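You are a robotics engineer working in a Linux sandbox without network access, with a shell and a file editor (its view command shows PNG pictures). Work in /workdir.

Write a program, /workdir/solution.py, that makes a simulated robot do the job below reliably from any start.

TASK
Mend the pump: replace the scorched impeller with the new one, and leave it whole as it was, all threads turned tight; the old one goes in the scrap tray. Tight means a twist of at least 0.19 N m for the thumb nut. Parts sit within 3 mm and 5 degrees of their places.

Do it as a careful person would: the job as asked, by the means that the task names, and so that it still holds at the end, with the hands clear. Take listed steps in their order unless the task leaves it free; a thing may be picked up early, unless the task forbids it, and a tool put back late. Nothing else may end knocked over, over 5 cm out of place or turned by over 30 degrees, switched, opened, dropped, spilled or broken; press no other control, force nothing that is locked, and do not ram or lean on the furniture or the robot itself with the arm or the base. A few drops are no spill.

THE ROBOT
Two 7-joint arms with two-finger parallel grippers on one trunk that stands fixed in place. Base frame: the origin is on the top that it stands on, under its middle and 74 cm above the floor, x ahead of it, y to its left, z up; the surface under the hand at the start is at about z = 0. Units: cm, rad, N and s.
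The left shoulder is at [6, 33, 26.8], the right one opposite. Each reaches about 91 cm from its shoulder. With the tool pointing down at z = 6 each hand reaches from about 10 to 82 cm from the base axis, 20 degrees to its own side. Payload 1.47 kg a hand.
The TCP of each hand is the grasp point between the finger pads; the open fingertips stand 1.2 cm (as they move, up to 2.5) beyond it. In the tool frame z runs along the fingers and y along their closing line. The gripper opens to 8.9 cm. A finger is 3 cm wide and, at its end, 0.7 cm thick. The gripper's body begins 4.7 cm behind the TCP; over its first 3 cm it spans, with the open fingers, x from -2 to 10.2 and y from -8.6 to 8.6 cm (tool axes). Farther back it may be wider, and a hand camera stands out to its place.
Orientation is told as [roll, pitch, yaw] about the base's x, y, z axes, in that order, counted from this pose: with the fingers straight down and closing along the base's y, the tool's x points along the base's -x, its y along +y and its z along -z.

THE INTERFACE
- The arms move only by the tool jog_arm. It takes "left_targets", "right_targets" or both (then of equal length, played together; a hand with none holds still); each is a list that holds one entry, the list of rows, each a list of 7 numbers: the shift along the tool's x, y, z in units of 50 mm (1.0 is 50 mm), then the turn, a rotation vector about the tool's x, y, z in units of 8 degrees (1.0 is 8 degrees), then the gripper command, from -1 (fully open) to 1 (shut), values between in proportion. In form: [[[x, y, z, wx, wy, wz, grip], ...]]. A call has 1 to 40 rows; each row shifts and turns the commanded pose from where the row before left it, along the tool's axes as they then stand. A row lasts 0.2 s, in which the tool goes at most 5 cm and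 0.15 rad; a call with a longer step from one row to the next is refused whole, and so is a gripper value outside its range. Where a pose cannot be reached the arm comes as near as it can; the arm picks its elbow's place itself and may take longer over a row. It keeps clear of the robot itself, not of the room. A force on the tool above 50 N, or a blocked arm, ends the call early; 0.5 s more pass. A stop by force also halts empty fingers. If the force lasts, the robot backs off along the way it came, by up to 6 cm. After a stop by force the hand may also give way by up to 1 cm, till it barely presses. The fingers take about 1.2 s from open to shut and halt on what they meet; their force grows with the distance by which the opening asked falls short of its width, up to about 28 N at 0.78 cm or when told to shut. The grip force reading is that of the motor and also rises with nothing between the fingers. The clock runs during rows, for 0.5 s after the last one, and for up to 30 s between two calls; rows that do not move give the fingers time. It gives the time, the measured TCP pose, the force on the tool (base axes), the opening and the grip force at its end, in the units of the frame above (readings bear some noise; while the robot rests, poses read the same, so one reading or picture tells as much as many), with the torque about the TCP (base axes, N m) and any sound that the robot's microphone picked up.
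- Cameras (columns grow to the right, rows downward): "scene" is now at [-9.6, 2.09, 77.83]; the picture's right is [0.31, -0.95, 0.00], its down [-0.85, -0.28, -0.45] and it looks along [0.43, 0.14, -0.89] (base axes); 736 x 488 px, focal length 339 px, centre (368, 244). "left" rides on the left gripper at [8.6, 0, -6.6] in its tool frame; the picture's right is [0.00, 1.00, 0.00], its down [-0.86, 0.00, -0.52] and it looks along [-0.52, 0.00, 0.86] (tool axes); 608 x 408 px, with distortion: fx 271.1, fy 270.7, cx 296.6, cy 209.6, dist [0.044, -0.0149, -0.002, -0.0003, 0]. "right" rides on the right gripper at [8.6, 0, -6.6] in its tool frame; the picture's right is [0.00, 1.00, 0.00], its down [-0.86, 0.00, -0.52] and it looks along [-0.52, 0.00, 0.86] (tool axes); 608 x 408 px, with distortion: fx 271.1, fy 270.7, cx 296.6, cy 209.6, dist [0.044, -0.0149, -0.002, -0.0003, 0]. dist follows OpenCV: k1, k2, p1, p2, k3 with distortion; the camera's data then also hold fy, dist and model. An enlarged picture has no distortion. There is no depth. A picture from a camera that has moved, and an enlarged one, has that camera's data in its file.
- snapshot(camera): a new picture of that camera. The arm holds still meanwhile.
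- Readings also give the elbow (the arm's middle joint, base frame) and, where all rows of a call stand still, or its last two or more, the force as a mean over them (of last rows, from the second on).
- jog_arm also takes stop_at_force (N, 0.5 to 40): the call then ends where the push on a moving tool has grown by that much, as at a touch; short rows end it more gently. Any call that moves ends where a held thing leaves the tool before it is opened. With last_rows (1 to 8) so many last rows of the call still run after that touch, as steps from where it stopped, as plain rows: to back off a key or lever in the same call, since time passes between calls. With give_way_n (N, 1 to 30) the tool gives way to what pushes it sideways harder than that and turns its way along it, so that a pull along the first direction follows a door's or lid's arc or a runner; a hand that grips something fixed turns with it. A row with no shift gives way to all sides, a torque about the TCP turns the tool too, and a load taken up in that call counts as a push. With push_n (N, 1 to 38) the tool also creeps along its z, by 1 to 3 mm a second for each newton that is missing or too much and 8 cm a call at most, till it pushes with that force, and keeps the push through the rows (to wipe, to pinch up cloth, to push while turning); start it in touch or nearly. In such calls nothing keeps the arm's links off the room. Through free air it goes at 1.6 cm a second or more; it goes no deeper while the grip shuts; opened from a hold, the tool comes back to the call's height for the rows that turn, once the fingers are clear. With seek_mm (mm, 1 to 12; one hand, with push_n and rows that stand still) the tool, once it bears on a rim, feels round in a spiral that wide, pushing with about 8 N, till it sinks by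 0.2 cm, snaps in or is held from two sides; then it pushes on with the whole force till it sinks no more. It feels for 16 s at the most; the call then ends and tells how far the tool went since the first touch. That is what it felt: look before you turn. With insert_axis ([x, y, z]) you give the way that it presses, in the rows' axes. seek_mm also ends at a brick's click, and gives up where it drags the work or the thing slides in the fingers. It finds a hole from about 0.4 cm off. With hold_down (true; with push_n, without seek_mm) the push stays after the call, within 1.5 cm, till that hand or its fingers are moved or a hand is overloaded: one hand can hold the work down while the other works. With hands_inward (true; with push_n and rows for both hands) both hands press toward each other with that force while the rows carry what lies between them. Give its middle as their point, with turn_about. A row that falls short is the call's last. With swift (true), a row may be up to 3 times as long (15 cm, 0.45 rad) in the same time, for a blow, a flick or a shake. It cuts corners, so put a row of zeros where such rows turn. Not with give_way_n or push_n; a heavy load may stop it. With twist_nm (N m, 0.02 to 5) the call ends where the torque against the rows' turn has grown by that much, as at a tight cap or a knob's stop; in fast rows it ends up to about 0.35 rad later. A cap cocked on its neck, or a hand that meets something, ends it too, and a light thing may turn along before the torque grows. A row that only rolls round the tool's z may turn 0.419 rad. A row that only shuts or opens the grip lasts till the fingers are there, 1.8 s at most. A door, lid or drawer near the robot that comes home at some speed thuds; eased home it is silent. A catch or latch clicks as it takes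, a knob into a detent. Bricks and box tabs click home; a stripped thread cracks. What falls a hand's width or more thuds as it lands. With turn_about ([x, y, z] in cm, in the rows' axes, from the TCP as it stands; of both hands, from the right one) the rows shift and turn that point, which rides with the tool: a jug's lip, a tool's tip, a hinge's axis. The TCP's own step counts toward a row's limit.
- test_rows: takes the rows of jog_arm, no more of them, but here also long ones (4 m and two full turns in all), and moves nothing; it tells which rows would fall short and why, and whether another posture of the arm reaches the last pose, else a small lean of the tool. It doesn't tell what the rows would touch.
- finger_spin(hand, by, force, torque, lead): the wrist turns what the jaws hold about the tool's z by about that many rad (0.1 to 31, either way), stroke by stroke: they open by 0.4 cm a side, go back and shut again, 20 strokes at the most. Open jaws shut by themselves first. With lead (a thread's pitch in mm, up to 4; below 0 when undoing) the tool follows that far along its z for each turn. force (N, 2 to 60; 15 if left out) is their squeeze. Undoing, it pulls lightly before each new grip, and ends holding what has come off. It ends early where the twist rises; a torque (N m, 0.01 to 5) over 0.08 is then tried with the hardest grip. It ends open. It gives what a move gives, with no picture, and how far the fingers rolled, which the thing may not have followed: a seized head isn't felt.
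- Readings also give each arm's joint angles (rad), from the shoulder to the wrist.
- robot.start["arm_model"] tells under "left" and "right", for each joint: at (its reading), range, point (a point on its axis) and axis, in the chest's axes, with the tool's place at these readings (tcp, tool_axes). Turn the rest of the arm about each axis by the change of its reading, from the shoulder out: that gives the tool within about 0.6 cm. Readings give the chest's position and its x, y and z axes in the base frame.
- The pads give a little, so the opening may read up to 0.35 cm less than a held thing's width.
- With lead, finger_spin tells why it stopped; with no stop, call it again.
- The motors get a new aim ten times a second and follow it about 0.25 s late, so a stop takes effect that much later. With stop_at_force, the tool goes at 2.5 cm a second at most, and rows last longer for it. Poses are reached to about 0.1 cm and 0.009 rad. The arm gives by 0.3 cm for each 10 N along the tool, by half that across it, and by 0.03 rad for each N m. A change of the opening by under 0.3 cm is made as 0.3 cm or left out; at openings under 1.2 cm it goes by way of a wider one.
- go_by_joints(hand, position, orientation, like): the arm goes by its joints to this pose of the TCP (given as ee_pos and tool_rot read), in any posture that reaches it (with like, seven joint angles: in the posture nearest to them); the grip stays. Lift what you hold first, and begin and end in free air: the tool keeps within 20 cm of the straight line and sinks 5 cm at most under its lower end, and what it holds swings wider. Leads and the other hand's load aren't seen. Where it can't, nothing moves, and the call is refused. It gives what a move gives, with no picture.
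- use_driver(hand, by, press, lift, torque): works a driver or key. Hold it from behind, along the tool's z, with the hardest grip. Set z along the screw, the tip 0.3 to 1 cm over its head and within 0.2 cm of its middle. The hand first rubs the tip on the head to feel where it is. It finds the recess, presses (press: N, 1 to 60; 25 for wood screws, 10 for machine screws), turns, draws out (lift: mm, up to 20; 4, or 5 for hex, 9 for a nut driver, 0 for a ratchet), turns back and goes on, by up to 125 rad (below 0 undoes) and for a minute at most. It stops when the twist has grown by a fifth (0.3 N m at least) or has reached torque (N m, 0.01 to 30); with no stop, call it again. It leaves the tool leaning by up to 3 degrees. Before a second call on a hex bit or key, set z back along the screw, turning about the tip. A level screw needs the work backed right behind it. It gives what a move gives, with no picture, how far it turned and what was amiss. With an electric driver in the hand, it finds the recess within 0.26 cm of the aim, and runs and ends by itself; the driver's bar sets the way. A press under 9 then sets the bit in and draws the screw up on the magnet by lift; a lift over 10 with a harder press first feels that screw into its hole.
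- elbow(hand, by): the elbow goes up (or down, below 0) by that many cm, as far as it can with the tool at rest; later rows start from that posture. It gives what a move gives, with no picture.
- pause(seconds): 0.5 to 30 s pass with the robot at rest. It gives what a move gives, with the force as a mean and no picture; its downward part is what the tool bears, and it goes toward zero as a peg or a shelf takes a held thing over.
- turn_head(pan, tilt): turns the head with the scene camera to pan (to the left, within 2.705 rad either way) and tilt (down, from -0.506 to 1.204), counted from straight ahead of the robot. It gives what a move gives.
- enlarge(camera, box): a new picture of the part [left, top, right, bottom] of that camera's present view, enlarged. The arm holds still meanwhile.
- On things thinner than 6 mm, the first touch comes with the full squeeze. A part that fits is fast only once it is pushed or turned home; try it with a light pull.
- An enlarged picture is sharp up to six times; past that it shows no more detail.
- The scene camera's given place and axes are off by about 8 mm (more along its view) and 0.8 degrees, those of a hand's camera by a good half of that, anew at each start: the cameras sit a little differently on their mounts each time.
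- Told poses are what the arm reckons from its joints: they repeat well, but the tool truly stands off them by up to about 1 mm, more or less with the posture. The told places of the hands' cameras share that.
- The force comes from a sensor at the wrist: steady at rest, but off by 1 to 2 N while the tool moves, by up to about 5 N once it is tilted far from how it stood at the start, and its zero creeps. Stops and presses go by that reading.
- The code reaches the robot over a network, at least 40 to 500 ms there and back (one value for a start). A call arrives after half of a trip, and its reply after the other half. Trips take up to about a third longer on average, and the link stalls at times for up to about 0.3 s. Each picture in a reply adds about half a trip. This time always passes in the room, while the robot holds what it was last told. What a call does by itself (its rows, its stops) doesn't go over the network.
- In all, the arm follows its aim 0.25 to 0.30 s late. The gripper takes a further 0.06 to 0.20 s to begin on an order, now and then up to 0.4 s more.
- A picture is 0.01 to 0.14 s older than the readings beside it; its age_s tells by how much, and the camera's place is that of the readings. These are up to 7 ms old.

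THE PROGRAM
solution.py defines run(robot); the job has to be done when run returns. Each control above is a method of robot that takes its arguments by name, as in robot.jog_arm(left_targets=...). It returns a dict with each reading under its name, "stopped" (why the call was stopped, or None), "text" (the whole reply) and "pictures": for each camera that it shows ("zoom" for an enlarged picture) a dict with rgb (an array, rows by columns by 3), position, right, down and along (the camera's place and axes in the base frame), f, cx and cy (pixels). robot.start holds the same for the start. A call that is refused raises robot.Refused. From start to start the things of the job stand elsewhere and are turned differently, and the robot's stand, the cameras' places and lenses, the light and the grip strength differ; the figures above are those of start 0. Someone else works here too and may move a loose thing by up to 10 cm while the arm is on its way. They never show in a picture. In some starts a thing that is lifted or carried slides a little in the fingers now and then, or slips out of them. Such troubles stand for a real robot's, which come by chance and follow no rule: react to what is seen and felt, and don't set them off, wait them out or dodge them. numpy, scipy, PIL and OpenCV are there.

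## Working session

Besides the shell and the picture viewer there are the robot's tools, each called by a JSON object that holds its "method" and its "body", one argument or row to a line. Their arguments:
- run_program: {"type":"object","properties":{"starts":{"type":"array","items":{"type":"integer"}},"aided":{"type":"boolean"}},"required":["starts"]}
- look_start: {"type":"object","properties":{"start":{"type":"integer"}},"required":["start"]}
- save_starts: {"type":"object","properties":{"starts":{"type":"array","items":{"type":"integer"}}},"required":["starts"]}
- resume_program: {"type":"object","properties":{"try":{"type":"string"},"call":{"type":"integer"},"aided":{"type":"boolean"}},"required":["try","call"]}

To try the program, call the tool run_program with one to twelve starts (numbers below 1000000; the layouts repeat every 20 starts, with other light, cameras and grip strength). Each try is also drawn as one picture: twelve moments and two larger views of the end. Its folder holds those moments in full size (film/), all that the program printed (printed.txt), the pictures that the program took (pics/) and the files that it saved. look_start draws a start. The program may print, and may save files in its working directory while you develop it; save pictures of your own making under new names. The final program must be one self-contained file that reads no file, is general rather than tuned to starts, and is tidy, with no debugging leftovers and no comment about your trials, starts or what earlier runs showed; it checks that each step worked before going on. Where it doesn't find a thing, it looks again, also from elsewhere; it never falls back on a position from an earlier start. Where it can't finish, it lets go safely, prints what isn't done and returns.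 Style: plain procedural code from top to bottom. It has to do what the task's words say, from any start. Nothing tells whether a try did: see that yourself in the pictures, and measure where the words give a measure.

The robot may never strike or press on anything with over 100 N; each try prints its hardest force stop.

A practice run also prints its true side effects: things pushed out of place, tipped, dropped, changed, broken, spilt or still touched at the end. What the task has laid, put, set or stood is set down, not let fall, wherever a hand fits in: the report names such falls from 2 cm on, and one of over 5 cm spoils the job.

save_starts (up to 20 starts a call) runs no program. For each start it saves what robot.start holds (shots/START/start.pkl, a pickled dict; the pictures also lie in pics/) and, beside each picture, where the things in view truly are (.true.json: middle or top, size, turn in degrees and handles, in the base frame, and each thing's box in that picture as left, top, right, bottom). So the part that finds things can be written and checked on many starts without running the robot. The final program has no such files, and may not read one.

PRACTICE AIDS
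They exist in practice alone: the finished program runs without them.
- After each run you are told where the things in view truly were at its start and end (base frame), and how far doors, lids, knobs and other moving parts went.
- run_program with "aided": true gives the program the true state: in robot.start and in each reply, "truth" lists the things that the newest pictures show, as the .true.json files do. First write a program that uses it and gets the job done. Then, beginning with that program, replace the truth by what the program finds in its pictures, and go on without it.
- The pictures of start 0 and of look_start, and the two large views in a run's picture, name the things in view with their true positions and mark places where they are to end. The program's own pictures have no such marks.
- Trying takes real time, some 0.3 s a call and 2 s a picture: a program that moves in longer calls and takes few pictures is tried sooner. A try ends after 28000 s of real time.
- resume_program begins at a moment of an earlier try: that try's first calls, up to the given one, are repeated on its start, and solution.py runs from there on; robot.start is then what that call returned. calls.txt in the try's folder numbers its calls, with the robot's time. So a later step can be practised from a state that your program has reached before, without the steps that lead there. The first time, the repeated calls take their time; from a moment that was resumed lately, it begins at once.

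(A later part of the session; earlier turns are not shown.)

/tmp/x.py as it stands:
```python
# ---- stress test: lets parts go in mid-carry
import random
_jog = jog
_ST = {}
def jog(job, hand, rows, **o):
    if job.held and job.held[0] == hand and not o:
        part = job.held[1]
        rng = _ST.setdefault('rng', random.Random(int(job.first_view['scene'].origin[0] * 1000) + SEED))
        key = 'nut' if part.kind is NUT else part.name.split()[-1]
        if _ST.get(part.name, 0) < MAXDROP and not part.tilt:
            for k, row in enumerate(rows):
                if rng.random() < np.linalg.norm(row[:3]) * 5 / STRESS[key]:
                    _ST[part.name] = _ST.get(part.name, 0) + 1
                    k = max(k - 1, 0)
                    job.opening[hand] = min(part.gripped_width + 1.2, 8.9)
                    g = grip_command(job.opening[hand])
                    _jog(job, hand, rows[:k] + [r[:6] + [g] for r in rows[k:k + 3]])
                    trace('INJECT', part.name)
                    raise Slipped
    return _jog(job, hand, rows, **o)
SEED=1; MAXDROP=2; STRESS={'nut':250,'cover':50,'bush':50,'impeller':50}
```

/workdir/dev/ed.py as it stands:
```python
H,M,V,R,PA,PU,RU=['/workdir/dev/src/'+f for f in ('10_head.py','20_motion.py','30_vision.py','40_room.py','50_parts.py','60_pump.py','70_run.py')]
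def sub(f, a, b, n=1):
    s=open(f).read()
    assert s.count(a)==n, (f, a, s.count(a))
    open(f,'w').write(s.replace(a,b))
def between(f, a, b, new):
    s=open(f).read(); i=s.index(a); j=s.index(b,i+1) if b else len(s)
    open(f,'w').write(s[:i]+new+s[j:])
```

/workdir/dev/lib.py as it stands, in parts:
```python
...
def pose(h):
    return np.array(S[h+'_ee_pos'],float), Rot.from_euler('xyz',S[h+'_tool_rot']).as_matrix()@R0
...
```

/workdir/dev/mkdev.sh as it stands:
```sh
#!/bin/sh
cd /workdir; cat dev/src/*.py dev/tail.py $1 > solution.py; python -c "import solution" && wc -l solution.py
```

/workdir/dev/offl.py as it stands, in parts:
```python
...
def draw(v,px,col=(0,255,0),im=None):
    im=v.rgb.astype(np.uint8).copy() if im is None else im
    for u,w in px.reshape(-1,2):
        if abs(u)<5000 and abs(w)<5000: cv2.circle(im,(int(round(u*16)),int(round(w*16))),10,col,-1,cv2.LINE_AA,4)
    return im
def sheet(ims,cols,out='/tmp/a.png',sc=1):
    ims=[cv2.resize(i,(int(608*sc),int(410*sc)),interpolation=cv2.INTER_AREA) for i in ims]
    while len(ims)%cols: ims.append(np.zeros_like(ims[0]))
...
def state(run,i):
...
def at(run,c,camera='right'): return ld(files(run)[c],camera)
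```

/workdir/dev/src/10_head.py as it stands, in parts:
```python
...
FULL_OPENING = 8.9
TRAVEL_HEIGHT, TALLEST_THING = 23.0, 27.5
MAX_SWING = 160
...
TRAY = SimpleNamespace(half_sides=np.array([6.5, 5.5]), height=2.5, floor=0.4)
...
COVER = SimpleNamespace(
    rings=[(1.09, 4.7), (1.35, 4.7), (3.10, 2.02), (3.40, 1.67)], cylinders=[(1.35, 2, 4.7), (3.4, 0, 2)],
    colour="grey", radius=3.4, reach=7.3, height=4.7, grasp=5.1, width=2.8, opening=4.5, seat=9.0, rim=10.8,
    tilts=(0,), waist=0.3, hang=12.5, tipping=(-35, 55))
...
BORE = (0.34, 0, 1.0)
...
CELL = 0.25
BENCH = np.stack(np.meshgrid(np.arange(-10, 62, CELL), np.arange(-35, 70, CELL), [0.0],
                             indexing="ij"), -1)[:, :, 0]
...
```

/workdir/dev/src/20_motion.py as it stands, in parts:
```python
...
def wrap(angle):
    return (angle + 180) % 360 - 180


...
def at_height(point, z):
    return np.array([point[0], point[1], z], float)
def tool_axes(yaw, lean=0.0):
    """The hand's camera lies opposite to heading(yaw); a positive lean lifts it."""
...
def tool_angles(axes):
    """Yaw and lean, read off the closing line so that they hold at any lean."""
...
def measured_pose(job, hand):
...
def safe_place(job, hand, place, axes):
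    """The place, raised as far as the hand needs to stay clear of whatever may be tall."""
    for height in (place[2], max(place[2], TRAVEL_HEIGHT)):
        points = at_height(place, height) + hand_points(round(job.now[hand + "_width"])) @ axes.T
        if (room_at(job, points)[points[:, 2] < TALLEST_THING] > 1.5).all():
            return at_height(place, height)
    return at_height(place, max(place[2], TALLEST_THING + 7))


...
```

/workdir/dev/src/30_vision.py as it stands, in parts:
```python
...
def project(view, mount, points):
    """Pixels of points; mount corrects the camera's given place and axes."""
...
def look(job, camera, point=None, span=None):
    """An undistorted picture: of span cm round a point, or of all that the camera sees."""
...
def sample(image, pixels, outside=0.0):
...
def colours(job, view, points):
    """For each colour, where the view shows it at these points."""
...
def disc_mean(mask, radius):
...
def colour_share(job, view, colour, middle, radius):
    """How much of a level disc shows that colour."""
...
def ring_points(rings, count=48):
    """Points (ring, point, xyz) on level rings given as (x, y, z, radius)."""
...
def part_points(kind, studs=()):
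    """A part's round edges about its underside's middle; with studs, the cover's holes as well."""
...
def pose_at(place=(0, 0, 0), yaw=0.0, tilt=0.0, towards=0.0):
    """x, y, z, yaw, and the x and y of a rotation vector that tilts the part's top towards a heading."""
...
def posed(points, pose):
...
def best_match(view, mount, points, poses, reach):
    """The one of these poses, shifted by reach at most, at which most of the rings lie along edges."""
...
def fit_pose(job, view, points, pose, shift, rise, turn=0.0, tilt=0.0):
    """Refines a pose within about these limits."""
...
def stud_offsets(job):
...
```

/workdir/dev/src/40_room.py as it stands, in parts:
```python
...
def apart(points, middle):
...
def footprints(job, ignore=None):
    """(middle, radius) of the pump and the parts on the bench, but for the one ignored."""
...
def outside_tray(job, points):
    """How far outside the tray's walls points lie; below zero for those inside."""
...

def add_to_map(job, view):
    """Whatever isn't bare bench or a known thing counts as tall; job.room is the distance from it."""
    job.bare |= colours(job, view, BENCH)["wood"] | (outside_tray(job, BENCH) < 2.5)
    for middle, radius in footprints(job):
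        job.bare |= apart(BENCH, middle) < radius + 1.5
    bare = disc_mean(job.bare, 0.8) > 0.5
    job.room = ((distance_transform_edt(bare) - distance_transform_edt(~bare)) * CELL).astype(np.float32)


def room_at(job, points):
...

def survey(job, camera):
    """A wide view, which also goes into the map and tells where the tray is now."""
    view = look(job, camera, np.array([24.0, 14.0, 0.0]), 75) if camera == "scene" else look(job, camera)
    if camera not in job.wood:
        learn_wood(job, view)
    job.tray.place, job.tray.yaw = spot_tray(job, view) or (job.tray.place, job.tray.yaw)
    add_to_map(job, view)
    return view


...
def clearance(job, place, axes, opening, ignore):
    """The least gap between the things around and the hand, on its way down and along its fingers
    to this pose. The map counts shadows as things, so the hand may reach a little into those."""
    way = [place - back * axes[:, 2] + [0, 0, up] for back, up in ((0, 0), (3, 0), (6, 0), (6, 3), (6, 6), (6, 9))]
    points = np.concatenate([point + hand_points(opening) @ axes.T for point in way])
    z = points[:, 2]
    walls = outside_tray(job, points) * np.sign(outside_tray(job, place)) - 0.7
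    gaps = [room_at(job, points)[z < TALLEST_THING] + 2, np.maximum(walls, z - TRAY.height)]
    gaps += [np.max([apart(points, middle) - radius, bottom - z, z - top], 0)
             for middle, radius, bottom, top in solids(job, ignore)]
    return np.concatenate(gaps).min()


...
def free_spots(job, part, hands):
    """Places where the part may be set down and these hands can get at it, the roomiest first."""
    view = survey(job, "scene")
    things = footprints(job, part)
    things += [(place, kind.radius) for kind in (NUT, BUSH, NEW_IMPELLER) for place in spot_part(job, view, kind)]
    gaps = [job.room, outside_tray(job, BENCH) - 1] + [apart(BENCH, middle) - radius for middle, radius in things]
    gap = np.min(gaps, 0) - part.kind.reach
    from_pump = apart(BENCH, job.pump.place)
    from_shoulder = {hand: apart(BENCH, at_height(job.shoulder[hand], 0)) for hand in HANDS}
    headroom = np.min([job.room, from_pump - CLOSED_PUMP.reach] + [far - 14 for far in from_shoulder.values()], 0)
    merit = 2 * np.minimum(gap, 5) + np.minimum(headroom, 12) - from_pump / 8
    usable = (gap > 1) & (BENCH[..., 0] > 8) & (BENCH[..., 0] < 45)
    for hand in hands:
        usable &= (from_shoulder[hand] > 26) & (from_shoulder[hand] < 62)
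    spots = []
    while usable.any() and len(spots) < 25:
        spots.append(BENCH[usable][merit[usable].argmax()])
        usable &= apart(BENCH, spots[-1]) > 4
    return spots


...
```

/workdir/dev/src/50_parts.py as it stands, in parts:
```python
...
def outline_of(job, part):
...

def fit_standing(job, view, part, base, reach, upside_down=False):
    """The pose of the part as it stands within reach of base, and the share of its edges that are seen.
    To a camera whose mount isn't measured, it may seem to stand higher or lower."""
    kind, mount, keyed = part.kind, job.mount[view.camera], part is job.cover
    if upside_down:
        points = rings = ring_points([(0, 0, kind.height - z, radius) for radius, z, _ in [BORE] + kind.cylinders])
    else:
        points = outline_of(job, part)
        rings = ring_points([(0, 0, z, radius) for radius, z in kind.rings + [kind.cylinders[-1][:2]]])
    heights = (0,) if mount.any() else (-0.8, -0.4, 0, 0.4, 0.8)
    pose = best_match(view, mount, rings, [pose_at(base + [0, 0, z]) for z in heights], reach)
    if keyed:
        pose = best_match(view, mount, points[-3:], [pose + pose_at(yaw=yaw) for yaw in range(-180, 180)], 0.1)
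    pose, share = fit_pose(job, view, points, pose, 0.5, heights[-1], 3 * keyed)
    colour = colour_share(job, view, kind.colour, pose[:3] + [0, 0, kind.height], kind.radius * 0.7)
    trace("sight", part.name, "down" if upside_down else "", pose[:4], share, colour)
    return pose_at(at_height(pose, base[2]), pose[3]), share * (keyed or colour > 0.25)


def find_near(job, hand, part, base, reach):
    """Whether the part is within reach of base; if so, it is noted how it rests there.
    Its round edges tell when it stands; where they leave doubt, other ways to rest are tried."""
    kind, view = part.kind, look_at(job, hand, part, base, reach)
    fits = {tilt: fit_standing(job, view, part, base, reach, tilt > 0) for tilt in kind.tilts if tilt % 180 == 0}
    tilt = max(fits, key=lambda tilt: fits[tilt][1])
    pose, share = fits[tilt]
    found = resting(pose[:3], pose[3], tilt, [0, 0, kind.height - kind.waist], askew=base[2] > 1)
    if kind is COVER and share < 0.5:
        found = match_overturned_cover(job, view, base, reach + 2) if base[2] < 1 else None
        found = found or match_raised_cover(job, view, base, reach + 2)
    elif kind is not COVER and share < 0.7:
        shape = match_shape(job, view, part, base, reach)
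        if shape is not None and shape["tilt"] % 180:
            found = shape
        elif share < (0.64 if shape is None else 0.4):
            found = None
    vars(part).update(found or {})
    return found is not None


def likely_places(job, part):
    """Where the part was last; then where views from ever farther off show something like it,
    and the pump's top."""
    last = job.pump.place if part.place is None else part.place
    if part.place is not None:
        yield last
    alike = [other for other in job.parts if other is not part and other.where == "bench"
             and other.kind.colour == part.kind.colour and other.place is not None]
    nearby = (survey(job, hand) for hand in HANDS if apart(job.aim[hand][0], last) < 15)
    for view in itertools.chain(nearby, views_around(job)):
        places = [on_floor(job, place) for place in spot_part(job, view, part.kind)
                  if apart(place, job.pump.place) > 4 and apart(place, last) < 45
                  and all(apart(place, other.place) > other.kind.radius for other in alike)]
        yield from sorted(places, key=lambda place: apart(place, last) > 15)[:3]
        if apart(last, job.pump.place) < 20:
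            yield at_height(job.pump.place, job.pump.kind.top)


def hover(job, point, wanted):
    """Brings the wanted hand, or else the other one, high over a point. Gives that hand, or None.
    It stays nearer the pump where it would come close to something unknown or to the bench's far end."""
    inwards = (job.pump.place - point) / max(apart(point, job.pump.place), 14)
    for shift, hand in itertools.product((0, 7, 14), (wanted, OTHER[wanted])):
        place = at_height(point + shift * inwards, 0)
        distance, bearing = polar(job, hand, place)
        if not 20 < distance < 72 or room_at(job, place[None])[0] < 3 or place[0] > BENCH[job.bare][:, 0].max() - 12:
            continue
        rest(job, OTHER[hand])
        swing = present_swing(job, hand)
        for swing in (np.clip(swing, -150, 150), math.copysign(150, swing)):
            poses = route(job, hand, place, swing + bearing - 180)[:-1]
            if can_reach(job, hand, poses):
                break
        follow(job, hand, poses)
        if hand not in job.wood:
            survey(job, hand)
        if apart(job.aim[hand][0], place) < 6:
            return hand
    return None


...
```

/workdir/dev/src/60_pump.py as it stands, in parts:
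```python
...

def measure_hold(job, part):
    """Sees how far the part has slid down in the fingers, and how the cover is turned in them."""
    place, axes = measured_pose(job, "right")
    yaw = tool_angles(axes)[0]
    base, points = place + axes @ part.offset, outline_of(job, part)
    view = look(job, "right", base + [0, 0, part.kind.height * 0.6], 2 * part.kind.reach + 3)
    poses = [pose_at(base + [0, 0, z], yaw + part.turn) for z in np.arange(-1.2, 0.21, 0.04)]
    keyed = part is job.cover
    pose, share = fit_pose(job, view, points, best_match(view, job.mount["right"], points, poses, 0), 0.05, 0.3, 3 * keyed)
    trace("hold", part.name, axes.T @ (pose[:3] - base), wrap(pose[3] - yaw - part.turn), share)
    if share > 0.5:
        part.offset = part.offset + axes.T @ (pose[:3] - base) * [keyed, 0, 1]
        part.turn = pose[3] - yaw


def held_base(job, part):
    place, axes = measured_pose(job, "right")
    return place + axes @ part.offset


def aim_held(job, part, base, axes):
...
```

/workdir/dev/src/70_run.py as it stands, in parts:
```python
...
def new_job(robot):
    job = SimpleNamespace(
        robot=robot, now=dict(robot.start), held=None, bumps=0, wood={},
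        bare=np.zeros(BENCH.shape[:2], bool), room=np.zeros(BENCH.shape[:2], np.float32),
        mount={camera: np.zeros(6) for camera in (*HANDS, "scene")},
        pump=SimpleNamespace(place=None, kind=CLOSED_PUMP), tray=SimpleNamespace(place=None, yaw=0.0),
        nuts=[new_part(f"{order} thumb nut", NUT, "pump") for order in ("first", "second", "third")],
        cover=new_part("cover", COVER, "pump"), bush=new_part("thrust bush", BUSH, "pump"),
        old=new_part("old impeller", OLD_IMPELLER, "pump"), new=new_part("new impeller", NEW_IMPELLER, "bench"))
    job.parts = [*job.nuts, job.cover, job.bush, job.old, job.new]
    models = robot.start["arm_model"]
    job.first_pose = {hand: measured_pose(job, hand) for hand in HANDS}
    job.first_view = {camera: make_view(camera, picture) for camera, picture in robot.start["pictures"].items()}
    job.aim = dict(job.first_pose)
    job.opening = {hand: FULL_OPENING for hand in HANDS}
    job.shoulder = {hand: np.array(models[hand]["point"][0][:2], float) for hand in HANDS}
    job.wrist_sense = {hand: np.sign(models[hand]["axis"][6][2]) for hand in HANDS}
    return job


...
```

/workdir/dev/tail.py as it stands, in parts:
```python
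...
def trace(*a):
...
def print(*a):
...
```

View /tmp/a.png

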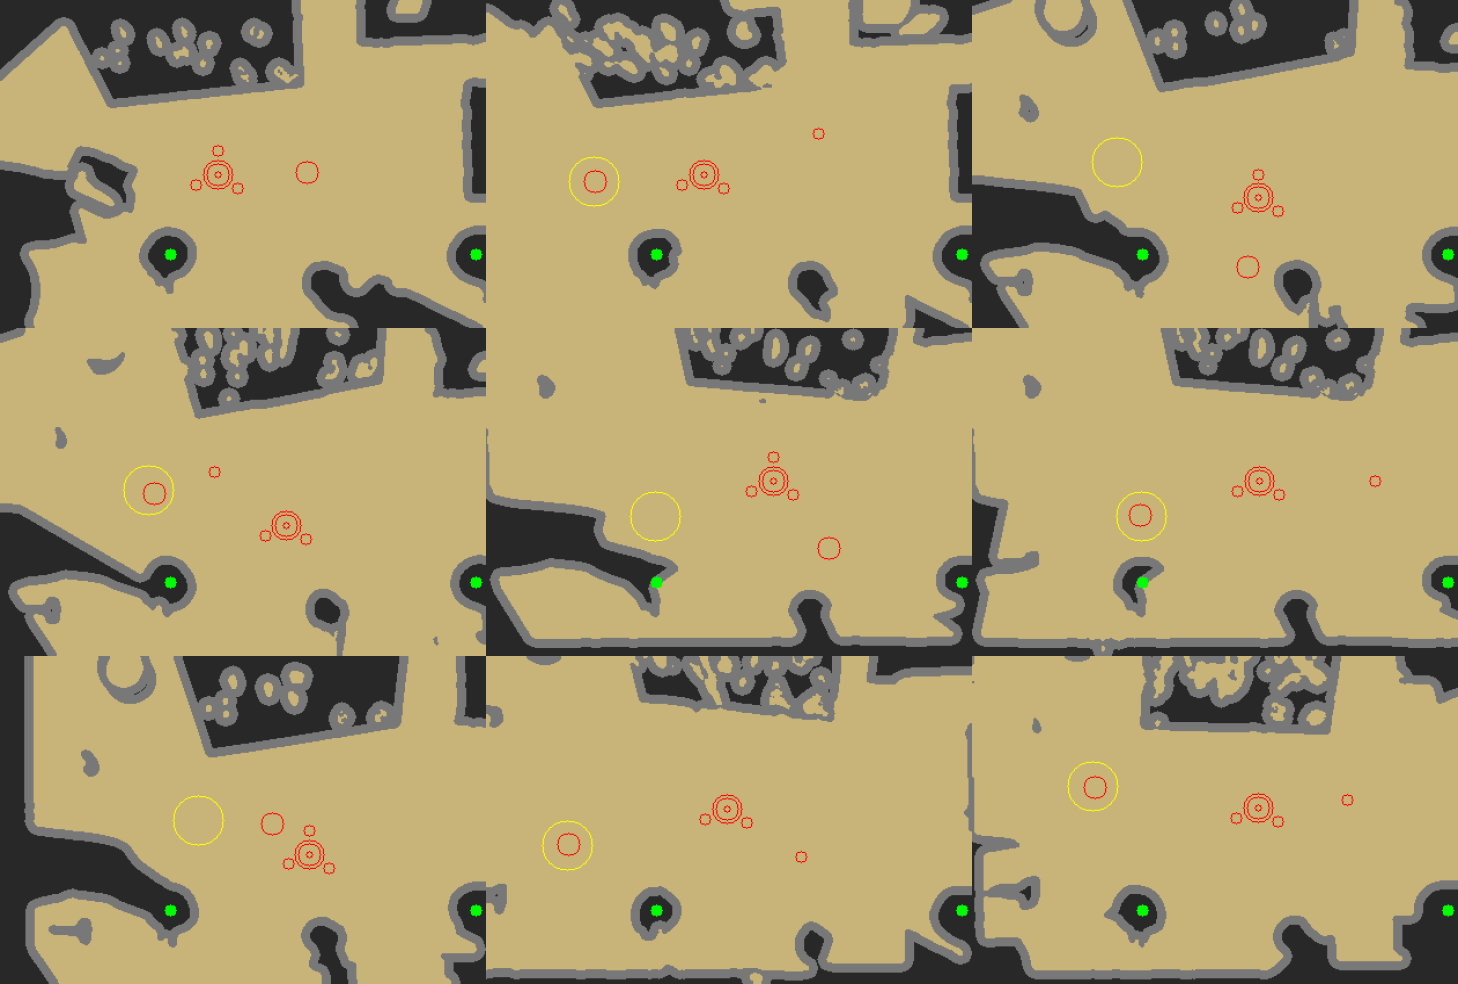

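```bash
cd /workdir/dev; cp -r src src_v39; grep -n "room_at\|job.room" src/*.py; cat > /tmp/e.py <<'E'
from ed import *
between(R, 'def add_to_map', 'def survey', '''def large_patches(mask):
    patches = label(mask)[0]
    return mask & (np.bincount(patches.ravel())[patches] * CELL ** 2 > 60)


def add_to_map(job, view):
    """Whatever isn't bare bench or a known thing is in the way, and counts as tall if it is large.
    job.room and job.headroom are the distances from all that and from the tall part of it.
    A hand's camera can see under what leans at the back, so it only maps the front."""
    trusted = (BENCH[..., 0] < 40) | (view.camera == "scene")
    job.bare |= large_patches(colours(job, view, BENCH)["wood"]) & trusted | (outside_tray(job, BENCH) < 2.5)
    for middle, radius in footprints(job):
        job.bare |= apart(BENCH, middle) < radius + 1.5
    taken = disc_mean(job.bare, 0.8) < 0.5
    job.room, job.headroom = (distance_transform_edt(~mask) * CELL for mask in (taken, large_patches(taken)))


def read_map(distances, points):
    return sample(distances, (points - BENCH[0, 0])[:, 1::-1] / CELL)


''')
sub(R, '''    """The least gap between the things around and the hand, on its way down and along its fingers
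    to this pose. The map counts shadows as things, so the hand may reach a little into those."""''',
 '''    """The least gap between the things around and the hand, on its way down and along its fingers to this pose."""''')
sub(R, '''    gaps = [room_at(job, points)[z < TALLEST_THING] + 2, np.maximum(walls, z - TRAY.height)]
''', '''    gaps = [read_map(job.headroom, points)[z < TALLEST_THING] - 1, np.maximum(walls, z - TRAY.height),
            np.maximum(read_map(job.room, points), z - LOW_THING)]
''')
sub(R, 'headroom = np.min([job.room, from_pump', 'headroom = np.min([job.headroom, from_pump')
sub(M, '(room_at(job, points)[', '(read_map(job.headroom, points)[')
sub(PA, 'room_at(job, place[None])[0] < 3', 'read_map(job.headroom, place[None])[0] < 3')
sub(PA, '''        if hand not in job.wood:
            survey(job, hand)
        if apart(job.aim[hand][0], place) < 6:
''', '''        if apart(job.aim[hand][0], place) < 6:
            survey(job, hand)
''')
sub(H, 'TRAVEL_HEIGHT, TALLEST_THING = 23.0, 27.5', 'TRAVEL_HEIGHT, TALLEST_THING, LOW_THING = 23.0, 27.5, 4.0')
sub(RU, '''        bare=np.zeros(BENCH.shape[:2], bool), room=np.zeros(BENCH.shape[:2], np.float32),
''', '''        bare=np.zeros(BENCH.shape[:2], bool), room=np.zeros(BENCH.shape[:2]), headroom=np.zeros(BENCH.shape[:2]),
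''')
E
PYTHONPATH=. python /tmp/e.py; cat pics.py; ./mkdev.sh
```

```text
src/20_motion.py:133:        if (room_at(job, points)[points[:, 2] < TALLEST_THING] > 1.5).all():
src/40_room.py:26:    """Whatever isn't bare bench or a known thing counts as tall; job.room is the distance from it."""
src/40_room.py:31:    job.room = ((distance_transform_edt(bare) - distance_transform_edt(~bare)) * CELL).astype(np.float32)
src/40_room.py:34:def room_at(job, points):
src/40_room.py:35:    return sample(job.room, (points - BENCH[0, 0])[:, 1::-1] / CELL)
src/40_room.py:97:    gaps = [room_at(job, points)[z < TALLEST_THING] + 2, np.maximum(walls, z - TRAY.height)]
src/40_room.py:157:    gaps = [job.room, outside_tray(job, BENCH) - 1] + [apart(BENCH, middle) - radius for middle, radius in things]
src/40_room.py:161:    headroom = np.min([job.room, from_pump - CLOSED_PUMP.reach] + [far - 14 for far in from_shoulder.values()], 0)
src/50_parts.py:76:        if not 20 < distance < 72 or room_at(job, place[None])[0] < 3 or place[0] > BENCH[job.bare][:, 0].max() - 12:
# pics.py cols scale run:call,call ... -> /tmp/a.png
import sys,glob,cv2,numpy as np
def files(run):
    d=glob.glob(f'/workdir/runs/{run}*')[0]
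    calls=[int(l.split()[0]) for l in open(d+'/calls.txt') if 'enlarge' in l]
    fs=sorted(glob.glob(d+'/pics/*_zoom.png'),key=lambda f:int(f.split('/')[-1].split('_')[0]))
    return dict(zip(calls[-len(fs):],fs))
if __name__=='__main__':
    cols,sc=int(sys.argv[1]),float(sys.argv[2]); ims=[]
    for a in sys.argv[3:]:
        run,cs=a.split(':'); F=files(run)
        for c in cs.split(','):
            k=min(F,key=lambda k:abs(k-int(c)))
            im=cv2.resize(cv2.imread(F[k]),(int(608*sc),int(408*sc)),interpolation=cv2.INTER_AREA)
            cv2.putText(im,f'{run[-3:]}:{k}',(3,14),0,0.5,(0,255,255),1); ims.append(im)
    while len(ims)%cols: ims.append(ims[0]*0)
    cv2.imwrite('/tmp/a.png',np.vstack([np.hstack(ims[i:i+cols]) for i in range(0,len(ims),cols)]))
1610 solution.py
```

```bash
cd /workdir; dev/L 039_start304 170 | sed -n '/===== 9/,/===== 10/p'; python dev/pics.py 3 0.8 039_start304:503,509,516,524,555,563
```

```text
[496 927s] ===== 9 fit the cover tests 96
[499 931s] sight cover [ 24.98 -13.5 0. -26.58] 0.91 0.6
[502 934s] approach right 285.78 0 0 6.49
[503 934s] sight cover [ 25.01 -13.47 0. -26.59] 0.86 0.5
[506 941s] grip cover None 2.92
[510 947s] hold cover [-0.05 0.06 -0.05] 0.79 0.55
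[513 953s] down cover (0, 0) [-0.12 0.08 1.92] [-0.3 -0.3 -1.4]
[514 965s] seek 0.5 [-0.54 0.19 0.3 ] [-0.3 -0.5 -0.9]
[516 967s] hold cover [-0.11 -0.03 -0.04] 0.67 0.43
[519 973s] down cover (0.25, 0) [-0.26 0.12 1.57] [-0.4 -1.1 -1.3]
[520 982s] seek 0.5 [0.12 0.05 0.28] [-0.3 -0.7 -0.6]
[524 986s] sight cover [23.68 23.14 9. 15.34] 0.87 0.47
[527 988s] sight cover [23.68 23.16 9. 15.33] 0.87 0.53
[529 990s] approach right 312.52 0 0 0.8
[532 996s] grip cover None 2.88
[539 1015s] set down cover 0.06 2.64
[542 1018s] sight cover [ 25.15 -13.35 0. -11.31] 0.88 0.49
[545 1020s] sight cover [ 25.14 -13.36 0. -11.22] 0.91 0.62
[548 1024s] approach right 285.73 0 0 6.35
[549 1024s] sight cover [ 25.17 -13.35 0. -11.31] 0.85 0.49
[552 1030s] grip cover None 2.88
[556 1036s] hold cover [-0.07 0.03 -0.04] -0.72 0.83
[559 1046s] down cover (0, 0) [-0.04 -0.02 0.02] [ 0.2 -0.5 -1.1]
[563 1051s] sight cover [23.59 22.99 9. -1.1 ] 0.66 0.44
[563 1051s] ===== 10 run the first nut down tests 105
```

View /tmp/a.png

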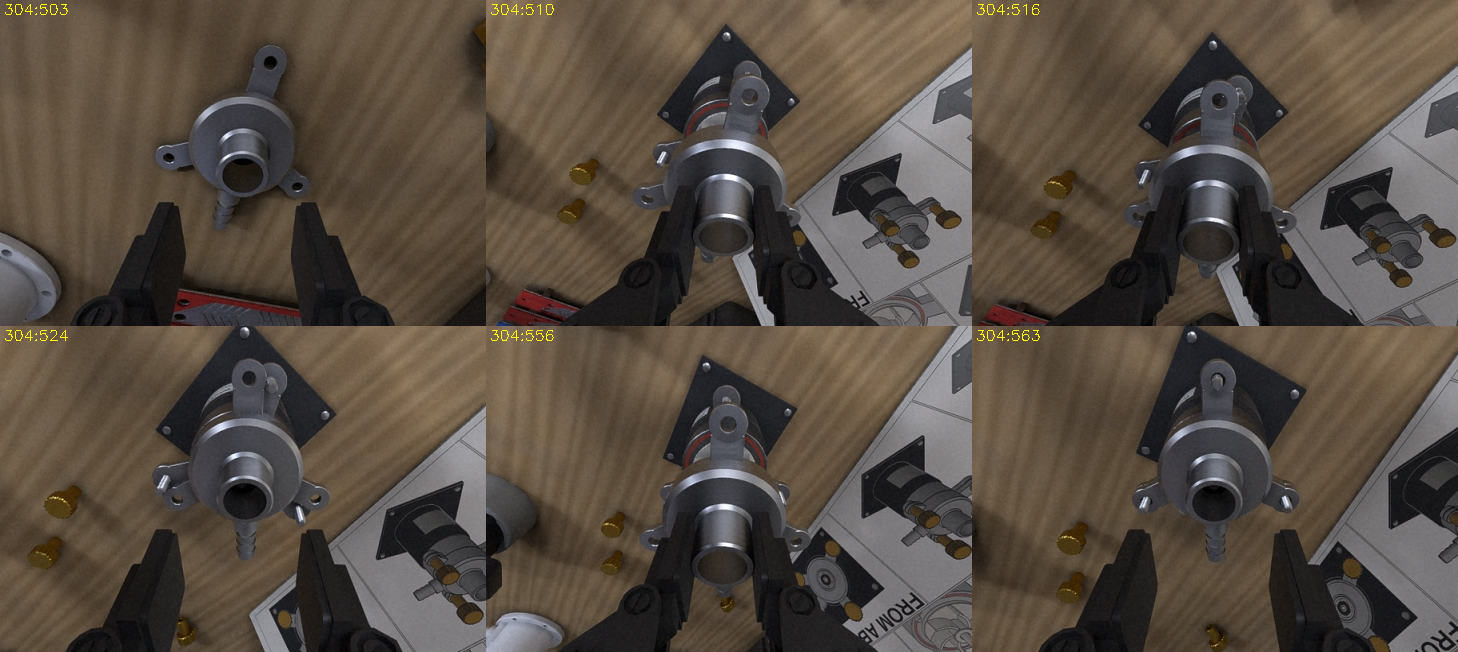

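```bash
cd /workdir/dev; cat > /tmp/t.py <<'E'
exec(open('/workdir/dev/offl.py').read())
import re
def tool_of(job, view):
    w=job.first_view['right']; p0,a0=job.first_pose['right']
    axes = view.axes @ w.axes.T @ a0
    return view.origin - axes @ a0.T @ (w.origin-p0), axes
ims=[]
for d in sorted(glob.glob('/workdir/runs/039_*')):
    run=d.split('/')[-1]
    job = state(run,9)
    for l in open(d+'/log.txt'):
        m=re.match(r'\[(\d+) .*hold cover (.*)',l)
        if not m: continue
        c=int(m[1]); view=at(run,c); place,axes=tool_of(job,view)
        yaw=tool_angles(axes)[0]; base=place+axes@[0,0,5.1]; mount=job.mount['right']
        points=part_points(COVER,stud_offsets(job))
        poses=[pose_at(base+[0,0,z],0) for z in np.arange(-1.2,0.21,0.04)]
        pose=best_match(view,mount,points[:4],poses,0)
        pose=fit_pose(job,view,points[:4],pose,0.05,0.3)[0]
        ears=ring_points([(*stud[:2],0.5,r) for stud in stud_offsets(job) for r in (0.38,0.93)])
        p1=best_match(view,mount,points[-3:],[pose+pose_at(yaw=y) for y in np.arange(-30,30,0.5)],0)
        p2=best_match(view,mount,ears,[pose+pose_at(yaw=y) for y in np.arange(-30,30,0.5)],0)
        f,s=fit_pose(job,view,points,p2,0.05,0.3,3)
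        print(run[-3:],c,m[2],'|',p1[3],p2[3],f[3].round(2),round(s,2), axes.T@(f[:3]-base))
        if run.endswith('304'): ims.append(draw(view,project(view,mount,posed(points,f))))
sheet(ims,3,sc=0.8)
E
python /tmp/t.py
```

```text
201 377 [-0.14 -0.06 -0.04] -0.13 0.75 | 7.955188251700928e-12 7.955188251700928e-12 0.08 0.75 [-0.08  0.02 -0.02]
304 510 [-0.05  0.06 -0.05] 0.79 0.55 | 3.9999999999899094 3.9999999999899094 3.33 0.62 [-0.02  0.    0.08]
304 516 [-0.11 -0.03 -0.04] 0.67 0.43 | 9.500000000006482 9.500000000006482 10.43 0.39 [ 0.04 -0.05 -0.19]
304 556 [-0.07  0.03 -0.04] -0.72 0.83 | -0.4999999999934204 -0.9999999999934204 -0.67 0.84 [-0.15 -0.01 -0.07]
500 416 [ 0.03  0.1  -0.04] -0.03 0.7 | -0.5000000000004675 -0.5000000000004675 -0.07 0.7 [0.02 0.1  0.04]
501 321 [ 0.   -0.01  0.04] 0.24 0.68 | -3.404890277096276e-12 -3.404890277096276e-12 0.07 0.68 [ 0.11 -0.    0.06]
503 322 [ 0.1  -0.05  0.02] 1.31 0.78 | 1.5000000000062776 1.5000000000062776 1.01 0.78 [0.11 0.01 0.03]
504 423 [ 0.12 -0.04 -0.08] 0.12 0.75 | 0.499999999986742 0.499999999986742 0.01 0.74 [ 0.03  0.01 -0.  ]
505 383 [-0.02  0.03  0.01] -0.27 0.77 | -0.49999999999239075 -0.49999999999239075 -0.15 0.77 [-0.01  0.06 -0.08]
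509 386 [-0.03  0.03 -0.01] 2.41 0.63 | -4.500000000002186 -4.500000000002186 -4.2 0.72 [ 0.02  0.05 -0.07]
509 391 [ 0.01 -0.01 -0.05] 0.22 0.4 | -6.999999999994563 -13.499999999994563 -11.73 0.42 [ 0.03  0.02 -0.11]
509 397 [-0.01  0.07  0.15] -0.4 0.37 | -8.000000000006315 -13.000000000006315 -12.47 0.34 [-0.03  0.04  0.12]
509 402 [-0.06  0.06  0.12] -0.08 0.37 | -9.999999999999394 -11.499999999999394 -10.16 0.42 [-0.16  0.13  0.12]
509 472 [-0.03 -0.01  0.12] 0.62 0.65 | 1.9134453929525994e-11 1.9134453929525994e-11 0.33 0.66 [-0.11  0.04 -0.02]
513 386 [ 0.09 -0.09  0.01] 0.63 0.71 | 1.0000000000136633 1.0000000000136633 0.75 0.72 [ 0.07  0.05 -0.  ]
518 364 [ 0.03 -0.03  0.01] -0.25 0.74 | -4.386310970209623e-13 -4.386310970209623e-13 -0.0 0.73 [ 0.2  -0.05  0.14]
```

View /tmp/a.png

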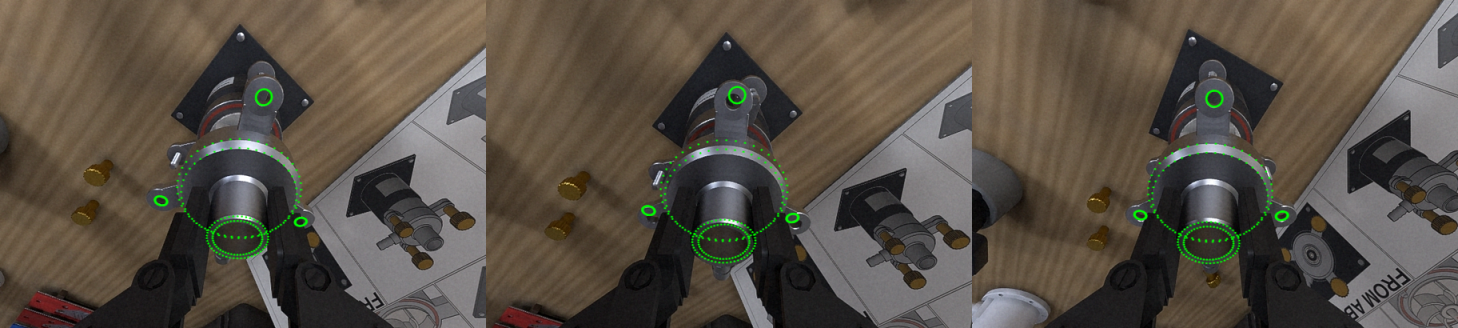

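```bash
cd /workdir; dev/L 039_start509 170 | sed -n '/===== 9/,/===== 10/p'; python dev/pics.py 3 0.8 039_start509:380,386,391,397,402,410
```

```text
[354 683s] ===== 9 fit the cover tests 72
[357 687s] sight cover [ 30.61 -24.65 0. -43.05] 0.74 0.58
[360 690s] approach right 333.74 0 0 5.47
[361 690s] sight cover [ 30.6 -24.69 -0. -42.46] 0.76 0.44
[364 697s] grip cover None 2.9
[367 701s] STOP stopped in row 5 (right hand): the held thing left the tool; the commanded pose is now the measured one
[367 701s] TEXT heard: thud
[367 701s] SLIP at [ 32.96 -18.37 18.56] width 0.0
[367 701s] PRINT The cover has slipped out of the hand.
[372 706s] sight cover [ 32.7 -17.2 -0. -5.87] 0.36 0.36
[372 706s] overturned cover [ 31.18 -20.93 4.48 266.32 88.27 99.2 ] 0.45
[372 706s] raised cover [ 32.1 -22.02 4.4 0. -26.01 -29.53] 0.92
[372 706s] FOUND cover bench [ 32.62 -22.48 -0.05] 0
[372 706s] ===== 9 fit the cover tests 76
[375 715s] sight cover [ 32.04 -21.98 -0.05 -44.83] 0.73 0.61
[378 719s] approach right 337.95 0 0 4.07
[379 719s] sight cover [ 32.03 -22.01 -0.05 -44.74] 0.71 0.44
[382 725s] grip cover None 2.9
[386 731s] hold cover [-0.03 0.03 -0.01] 2.41 0.63
[388 737s] down cover (0, 0) [-0.04 0.01 1.84] [-0.2 -0.3 -2.5]
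[389 746s] seek 0.5 [-0.13 0.05 1.06] [-0.6 0.9 -2.1]
[391 748s] hold cover [ 0.01 -0.01 -0.05] 0.22 0.4
[394 754s] down cover (0.25, 0) [-0.23 -0.12 1.7 ] [-0.1 -0.2 -2.3]
[395 762s] seek 0.5 [-0.05 0.12 0.74] [-0.9 -0.3 -2.2]
[397 764s] hold cover [-0.01 0.07 0.15] -0.4 0.37
[399 769s] down cover (-0.25, 0) [0.27 0.15 1.54] [ 0.4 0.2 -2.9]
[400 775s] seek 0.5 [-0.18 0.21 0.85] [-0.5 0.7 -3.6]
[402 777s] hold cover [-0.06 0.06 0.12] -0.08 0.37
[405 783s] down cover (0, 0.25) [-0.08 0.14 1.83] [ 0.1 -0.2 -3.1]
[406 790s] seek 0.5 [ 0.04 -0.04 -0.25] [ 0. 0.1 -2.1]
[410 794s] sight cover [ 28.55 8.09 9. -13.16] 0.85 0.53
[413 796s] sight cover [ 28.57 8.11 9. -13.17] 0.81 0.64
[415 799s] approach right 376.24 0 0 0.8
[418 805s] grip cover None 2.84
[419 807s] STOP stopped in row 4 (right hand): the held thing left the tool; the commanded pose is now the measured one
[419 807s] SLIP at [28.52 8.13 20.15] width 0.0
[419 807s] PRINT The cover has slipped out of the hand.
[424 812s] sight cover [ 28.56 8.3 9. -16.98] 0.89 0.74
[427 814s] sight cover [30.13 8.47 -0. 2.45] 0.31 0.82
[427 814s] overturned cover [ 30.03 9.73 5.83 201.71 -125.15 60.52] 0.42
[427 814s] raised cover [ 30.93 8.94 7.56 0. -15.32 0.06] 0.48
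[431 824s] sight cover [31.59 12.61 -0. 52.42] 0.26 0.6
[431 824s] overturned cover [ 30.85 9.85 4.93 312.69 126.75 26.01] 0.42
[431 824s] raised cover [27.29 13.22 4.53 -0. 2.92 0.09] 0.39
[434 834s] sight cover [ 25.95 5.78 0. 119.98] 0.28 0.69
[434 834s] overturned cover [ 26.8 8.26 4.47 336.91 18.5 138.97] 0.38
[434 834s] raised cover [ 25.87 5.67 5.33 -0. -9.94 -36.97] 0.47
[437 845s] sight cover [46.88 -5.47 0. 80.92] 0.16 0.61
[437 845s] overturned cover [ 46.2 -2.66 4.81 78.54 -108.6 -73.55] 0.4
[437 845s] raised cover [46.93 -3.53 1.78 0. 8.06 4.06] 0.57
[440 856s] sight cover [28.02 8. 10.1 96.58] 0.44 0.81
[440 856s] raised cover [28.7 8.35 13.42 -0. -0.88 0.7 ] 0.72
[440 856s] FOUND cover bench [28.69 8.33 8.72] 0
[440 856s] ===== 9 fit the cover tests 87
[443 859s] sight cover [ 28.68 8.33 8.72 -16.83] 0.67 0.69
[445 862s] approach right 376.24 0 0 0.52
[448 868s] grip cover None 2.87
[455 888s] set down cover -0.32 2.32
[458 891s] sight cover [ 40.1 -20.56 -0. -57.72] 0.74 0.43
[461 893s] sight cover [ 40.14 -20.51 0. -58.67] 0.72 0.58
[464 897s] approach right 335.09 0 0 6.5
[465 897s] sight cover [ 40.1 -20.57 0. -58.11] 0.77 0.43
[468 903s] grip cover None 2.87
[472 910s] hold cover [-0.03 -0.01 0.12] 0.62 0.65
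[475 920s] down cover (0, 0) [ 0.03 -0.01 -0.13] [ 0.1 -0.2 -2.6]
[479 924s] sight cover [28.61 8.13 9. 0.75] 0.71 0.46
[479 924s] ===== 10 run the first nut down tests 93
```

View /tmp/a.png

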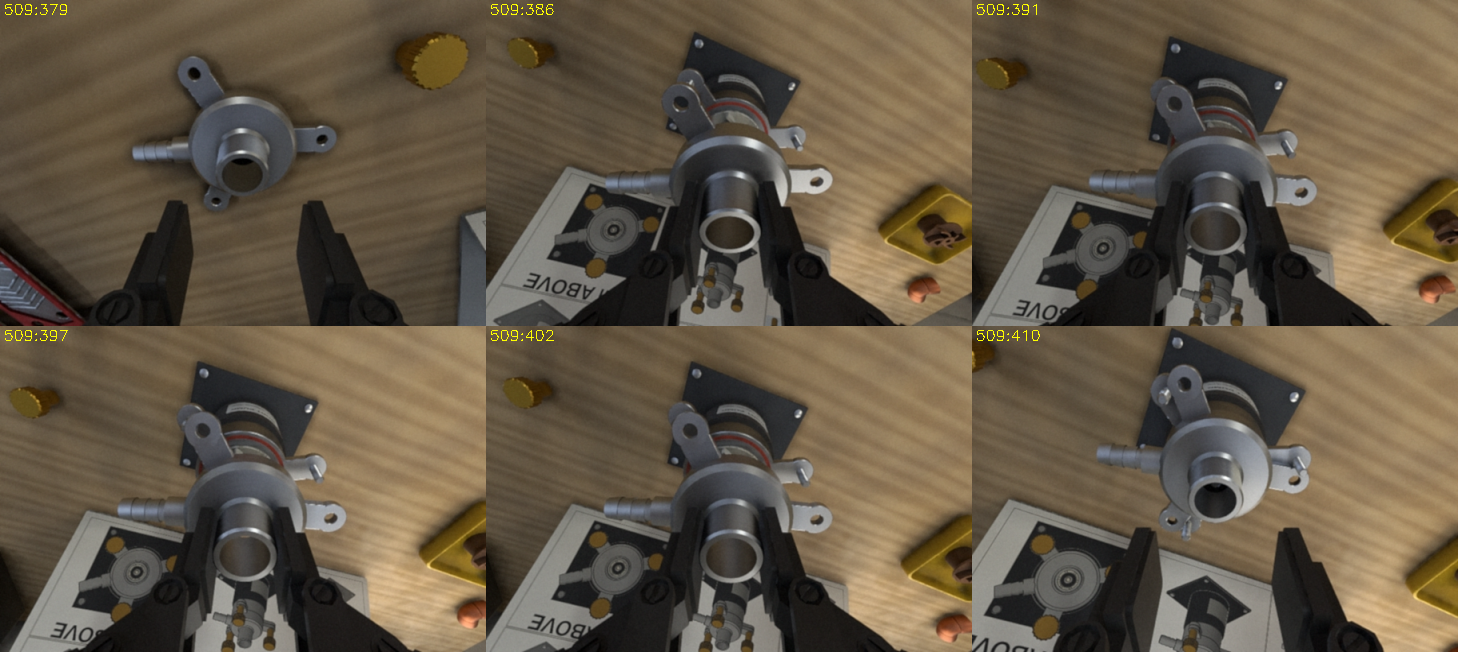

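```bash
cd /workdir/dev; cat ../runs/039_*/log.txt | grep '\] hold' | awk '{k=($4=="cover")?"cover":($4=="thrust")?"bush":($4=="new")?"imp":"nut"; print k, $NF}' | sort | awk '{a[$1]=a[$1]" "$2} END{for(k in a) print k, a[k]}'
cat > /tmp/e.py <<'E'
from ed import *
between(PA, 'def fit_standing', 'def find_near', '''def fit_standing(job, view, part, base, reach, rise=0.0, upside_down=False):
    """The pose of the part as it stands within reach and rise of base, and the share of its edges that are seen.
    To a camera whose mount isn't measured, it may seem to stand higher or lower than it does."""
    kind, mount, keyed = part.kind, job.mount[view.camera], part is job.cover
    if upside_down:
        points = rings = ring_points([(0, 0, kind.height - z, radius) for radius, z, _ in [BORE] + kind.cylinders])
    else:
        points = outline_of(job, part)
        rings = ring_points([(0, 0, z, radius) for radius, z in kind.rings + [kind.cylinders[-1][:2]]])
    rise = max(rise, 0 if mount.any() else 0.8)
    pose = best_match(view, mount, rings, [pose_at(base + [0, 0, z]) for z in np.arange(-rise, rise + 0.1, 0.4)], reach)
    if keyed:
        pose = best_match(view, mount, points[-3:], [pose + pose_at(yaw=yaw) for yaw in range(-180, 180)], 0.1)
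    pose, share = fit_pose(job, view, points, pose, 0.5, rise, 3 * keyed)
    colour = colour_share(job, view, kind.colour, pose[:3] + [0, 0, kind.height], kind.radius * 0.7)
    trace("sight", part.name, "down" if upside_down else "", pose[:4], share, colour)
    return pose_at(pose[:3] if mount.any() else at_height(pose, base[2]), pose[3]), share * (keyed or colour > 0.25)


''')
sub(PA, '''    fits = {tilt: fit_standing(job, view, part, base, reach, tilt > 0) for tilt in kind.tilts if tilt % 180 == 0}
''', '''    fits = {tilt: fit_standing(job, view, part, base, reach, 1.2 * (base[2] > 1), tilt > 0)
            for tilt in kind.tilts if tilt % 180 == 0}
''')
sub(PA, '''    if part.place is not None:
        yield last
''', '''    top = at_height(job.pump.place, job.pump.kind.top)
    if part.place is not None:
        yield top if last[2] < 1 and apart(last, top) < 4 else last
''')
sub(PA, '''        if apart(last, job.pump.place) < 20:
            yield at_height(job.pump.place, job.pump.kind.top)
''', '''        if apart(last, top) < 20:
            yield top
''')
between(PU, 'def measure_hold', 'def held_base', '''def measure_hold(job, part):
    """Sees how far the part has slid down in the fingers, and how the cover is turned in them.
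    False if it doesn't look upright."""
    place, axes = measured_pose(job, "right")
    yaw, mount, keyed = tool_angles(axes)[0], job.mount["right"], part is job.cover
    base, points = place + axes @ part.offset, outline_of(job, part)
    view = look(job, "right", base + [0, 0, part.kind.height * 0.6], 2 * part.kind.reach + 3)
    poses = [pose_at(base + [0, 0, z], yaw + part.turn) for z in np.arange(-1.2, 0.21, 0.04)]
    pose = best_match(view, mount, points[:len(part.kind.rings)], poses, 0)
    if keyed:
        pose = best_match(view, mount, points[-3:], [pose + pose_at(yaw=turn) for turn in np.arange(-20, 20, 0.5)], 0)
    pose, share = fit_pose(job, view, points, pose, 0.05, 0.3, 3 * keyed)
    trace("hold", part.name, axes.T @ (pose[:3] - base), wrap(pose[3] - yaw - part.turn), share)
    if share > 0.5:
        part.offset = part.offset + axes.T @ (pose[:3] - base) * [keyed, 0, 1]
        part.turn = pose[3] - yaw
    return share > 0.5


''')
sub(PU, '''        measure_hold(job, part)
        axes = tool_axes(-part''', '''        if not measure_hold(job, part) and (x or y):
            break
        axes = tool_axes(-part''')
E
PYTHONPATH=. python /tmp/e.py; ./mkdev.sh; grep -h '\] hold' ../runs/039_*/log.txt | awk '$NF<0.6' | head -20
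```

```text
nut  0.44 0.73 0.73 0.77 0.79 0.79 0.81 0.81 0.81 0.81 0.81 0.83 0.83 0.83 0.83 0.83 0.85 0.85 0.85 0.88 0.88 0.88 0.88 0.88 0.88 0.9 0.9 0.9 0.92 0.96
imp  0.82 0.83 0.83 0.84 0.85 0.85 0.86 0.87 0.88 0.89 0.91
bush  0.7 0.72 0.73 0.79 0.8 0.82 0.84 0.85 0.89 0.9
cover  0.37 0.37 0.4 0.43 0.55 0.63 0.65 0.68 0.7 0.71 0.74 0.75 0.75 0.77 0.78 0.83
1617 solution.py
[510 947s] hold cover [-0.05  0.06 -0.05] 0.79 0.55
[516 967s] hold cover [-0.11 -0.03 -0.04] 0.67 0.43
[502 836s] hold second thumb nut [ 0.   -0.02  1.22] 0.0 0.44
[391 748s] hold cover [ 0.01 -0.01 -0.05] 0.22 0.4
[397 764s] hold cover [-0.01  0.07  0.15] -0.4 0.37
[402 777s] hold cover [-0.06  0.06  0.12] -0.08 0.37
```

```bash
cd /workdir; f=$(grep -l 'hold second thumb nut \[ 0.   -0.02  1.22' runs/039_*/log.txt); echo $f; r=$(basename $(dirname $f)); dev/L $r 170 | sed -n '/===== 11/,/===== 12/p'; python dev/pics.py 3 0.8 $r:495,502,509
```

```text
runs/039_start504/log.txt
[489 819s] ===== 11 run the second nut down tests 122
[492 822s] sight second nut [17.43 -2.5 0. -0. ] 0.58 1.0
[492 822s] sight second nut down [17.64 -3.09 0. 0. ] 0.25 0.81
[492 822s] shape 0.93 (0, 0, array([17.41, -2.5 , 0. ]))
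[494 824s] approach right 294.45 0 0 5.67
[495 824s] sight second nut [17.42 -2.43 0. -0. ] 0.69 1.0
[495 824s] sight second nut down [16.91 -1.07 0. -0. ] 0.32 0.75
[495 824s] shape 0.94 (0, 0, array([17.4 , -2.47, 0. ]))
[498 830s] grip second nut None 2.48
[502 836s] hold second nut [ 0. -0.02 1.22] 0.0 0.44
[505 842s] down second nut (0, 0) [0.03 0.05 0. ] [-0.7 -0.4 0.4]
[533 920s] snug True 0.12
[533 920s] ===== 12 run the third nut down tests 124
```

View /tmp/a.png

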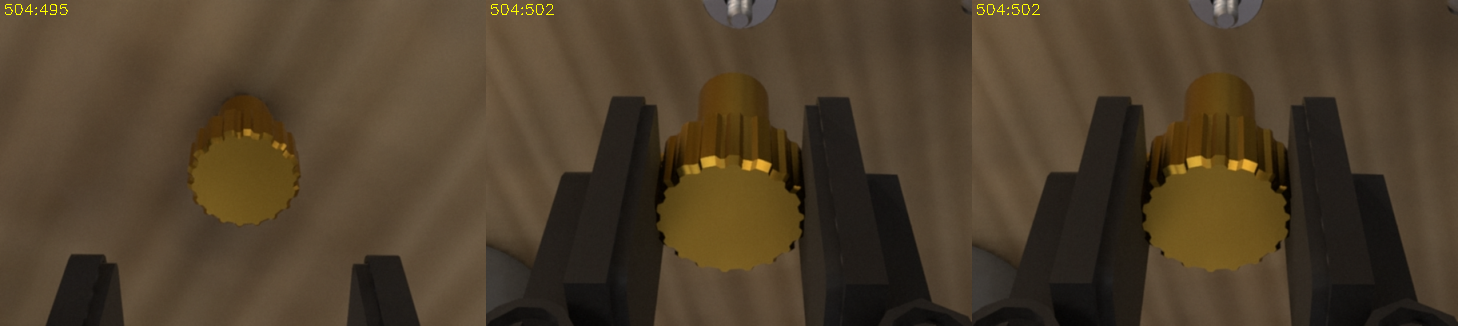

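```bash
cd /workdir; sed -i 's/for z in np.arange(-1.2, 0.21, 0.04)/for z in np.arange(-0.88, 0.21, 0.04)/' dev/src/60_pump.py; echo "SEED=1; MAXDROP=2; STRESS={'nut':250,'cover':50,'bush':50,'impeller':50}" > /tmp/s.py; cat dev/stress.py /tmp/s.py > /tmp/x.py; dev/mkdev.sh /tmp/x.py
```

```text
1638 solution.py
```

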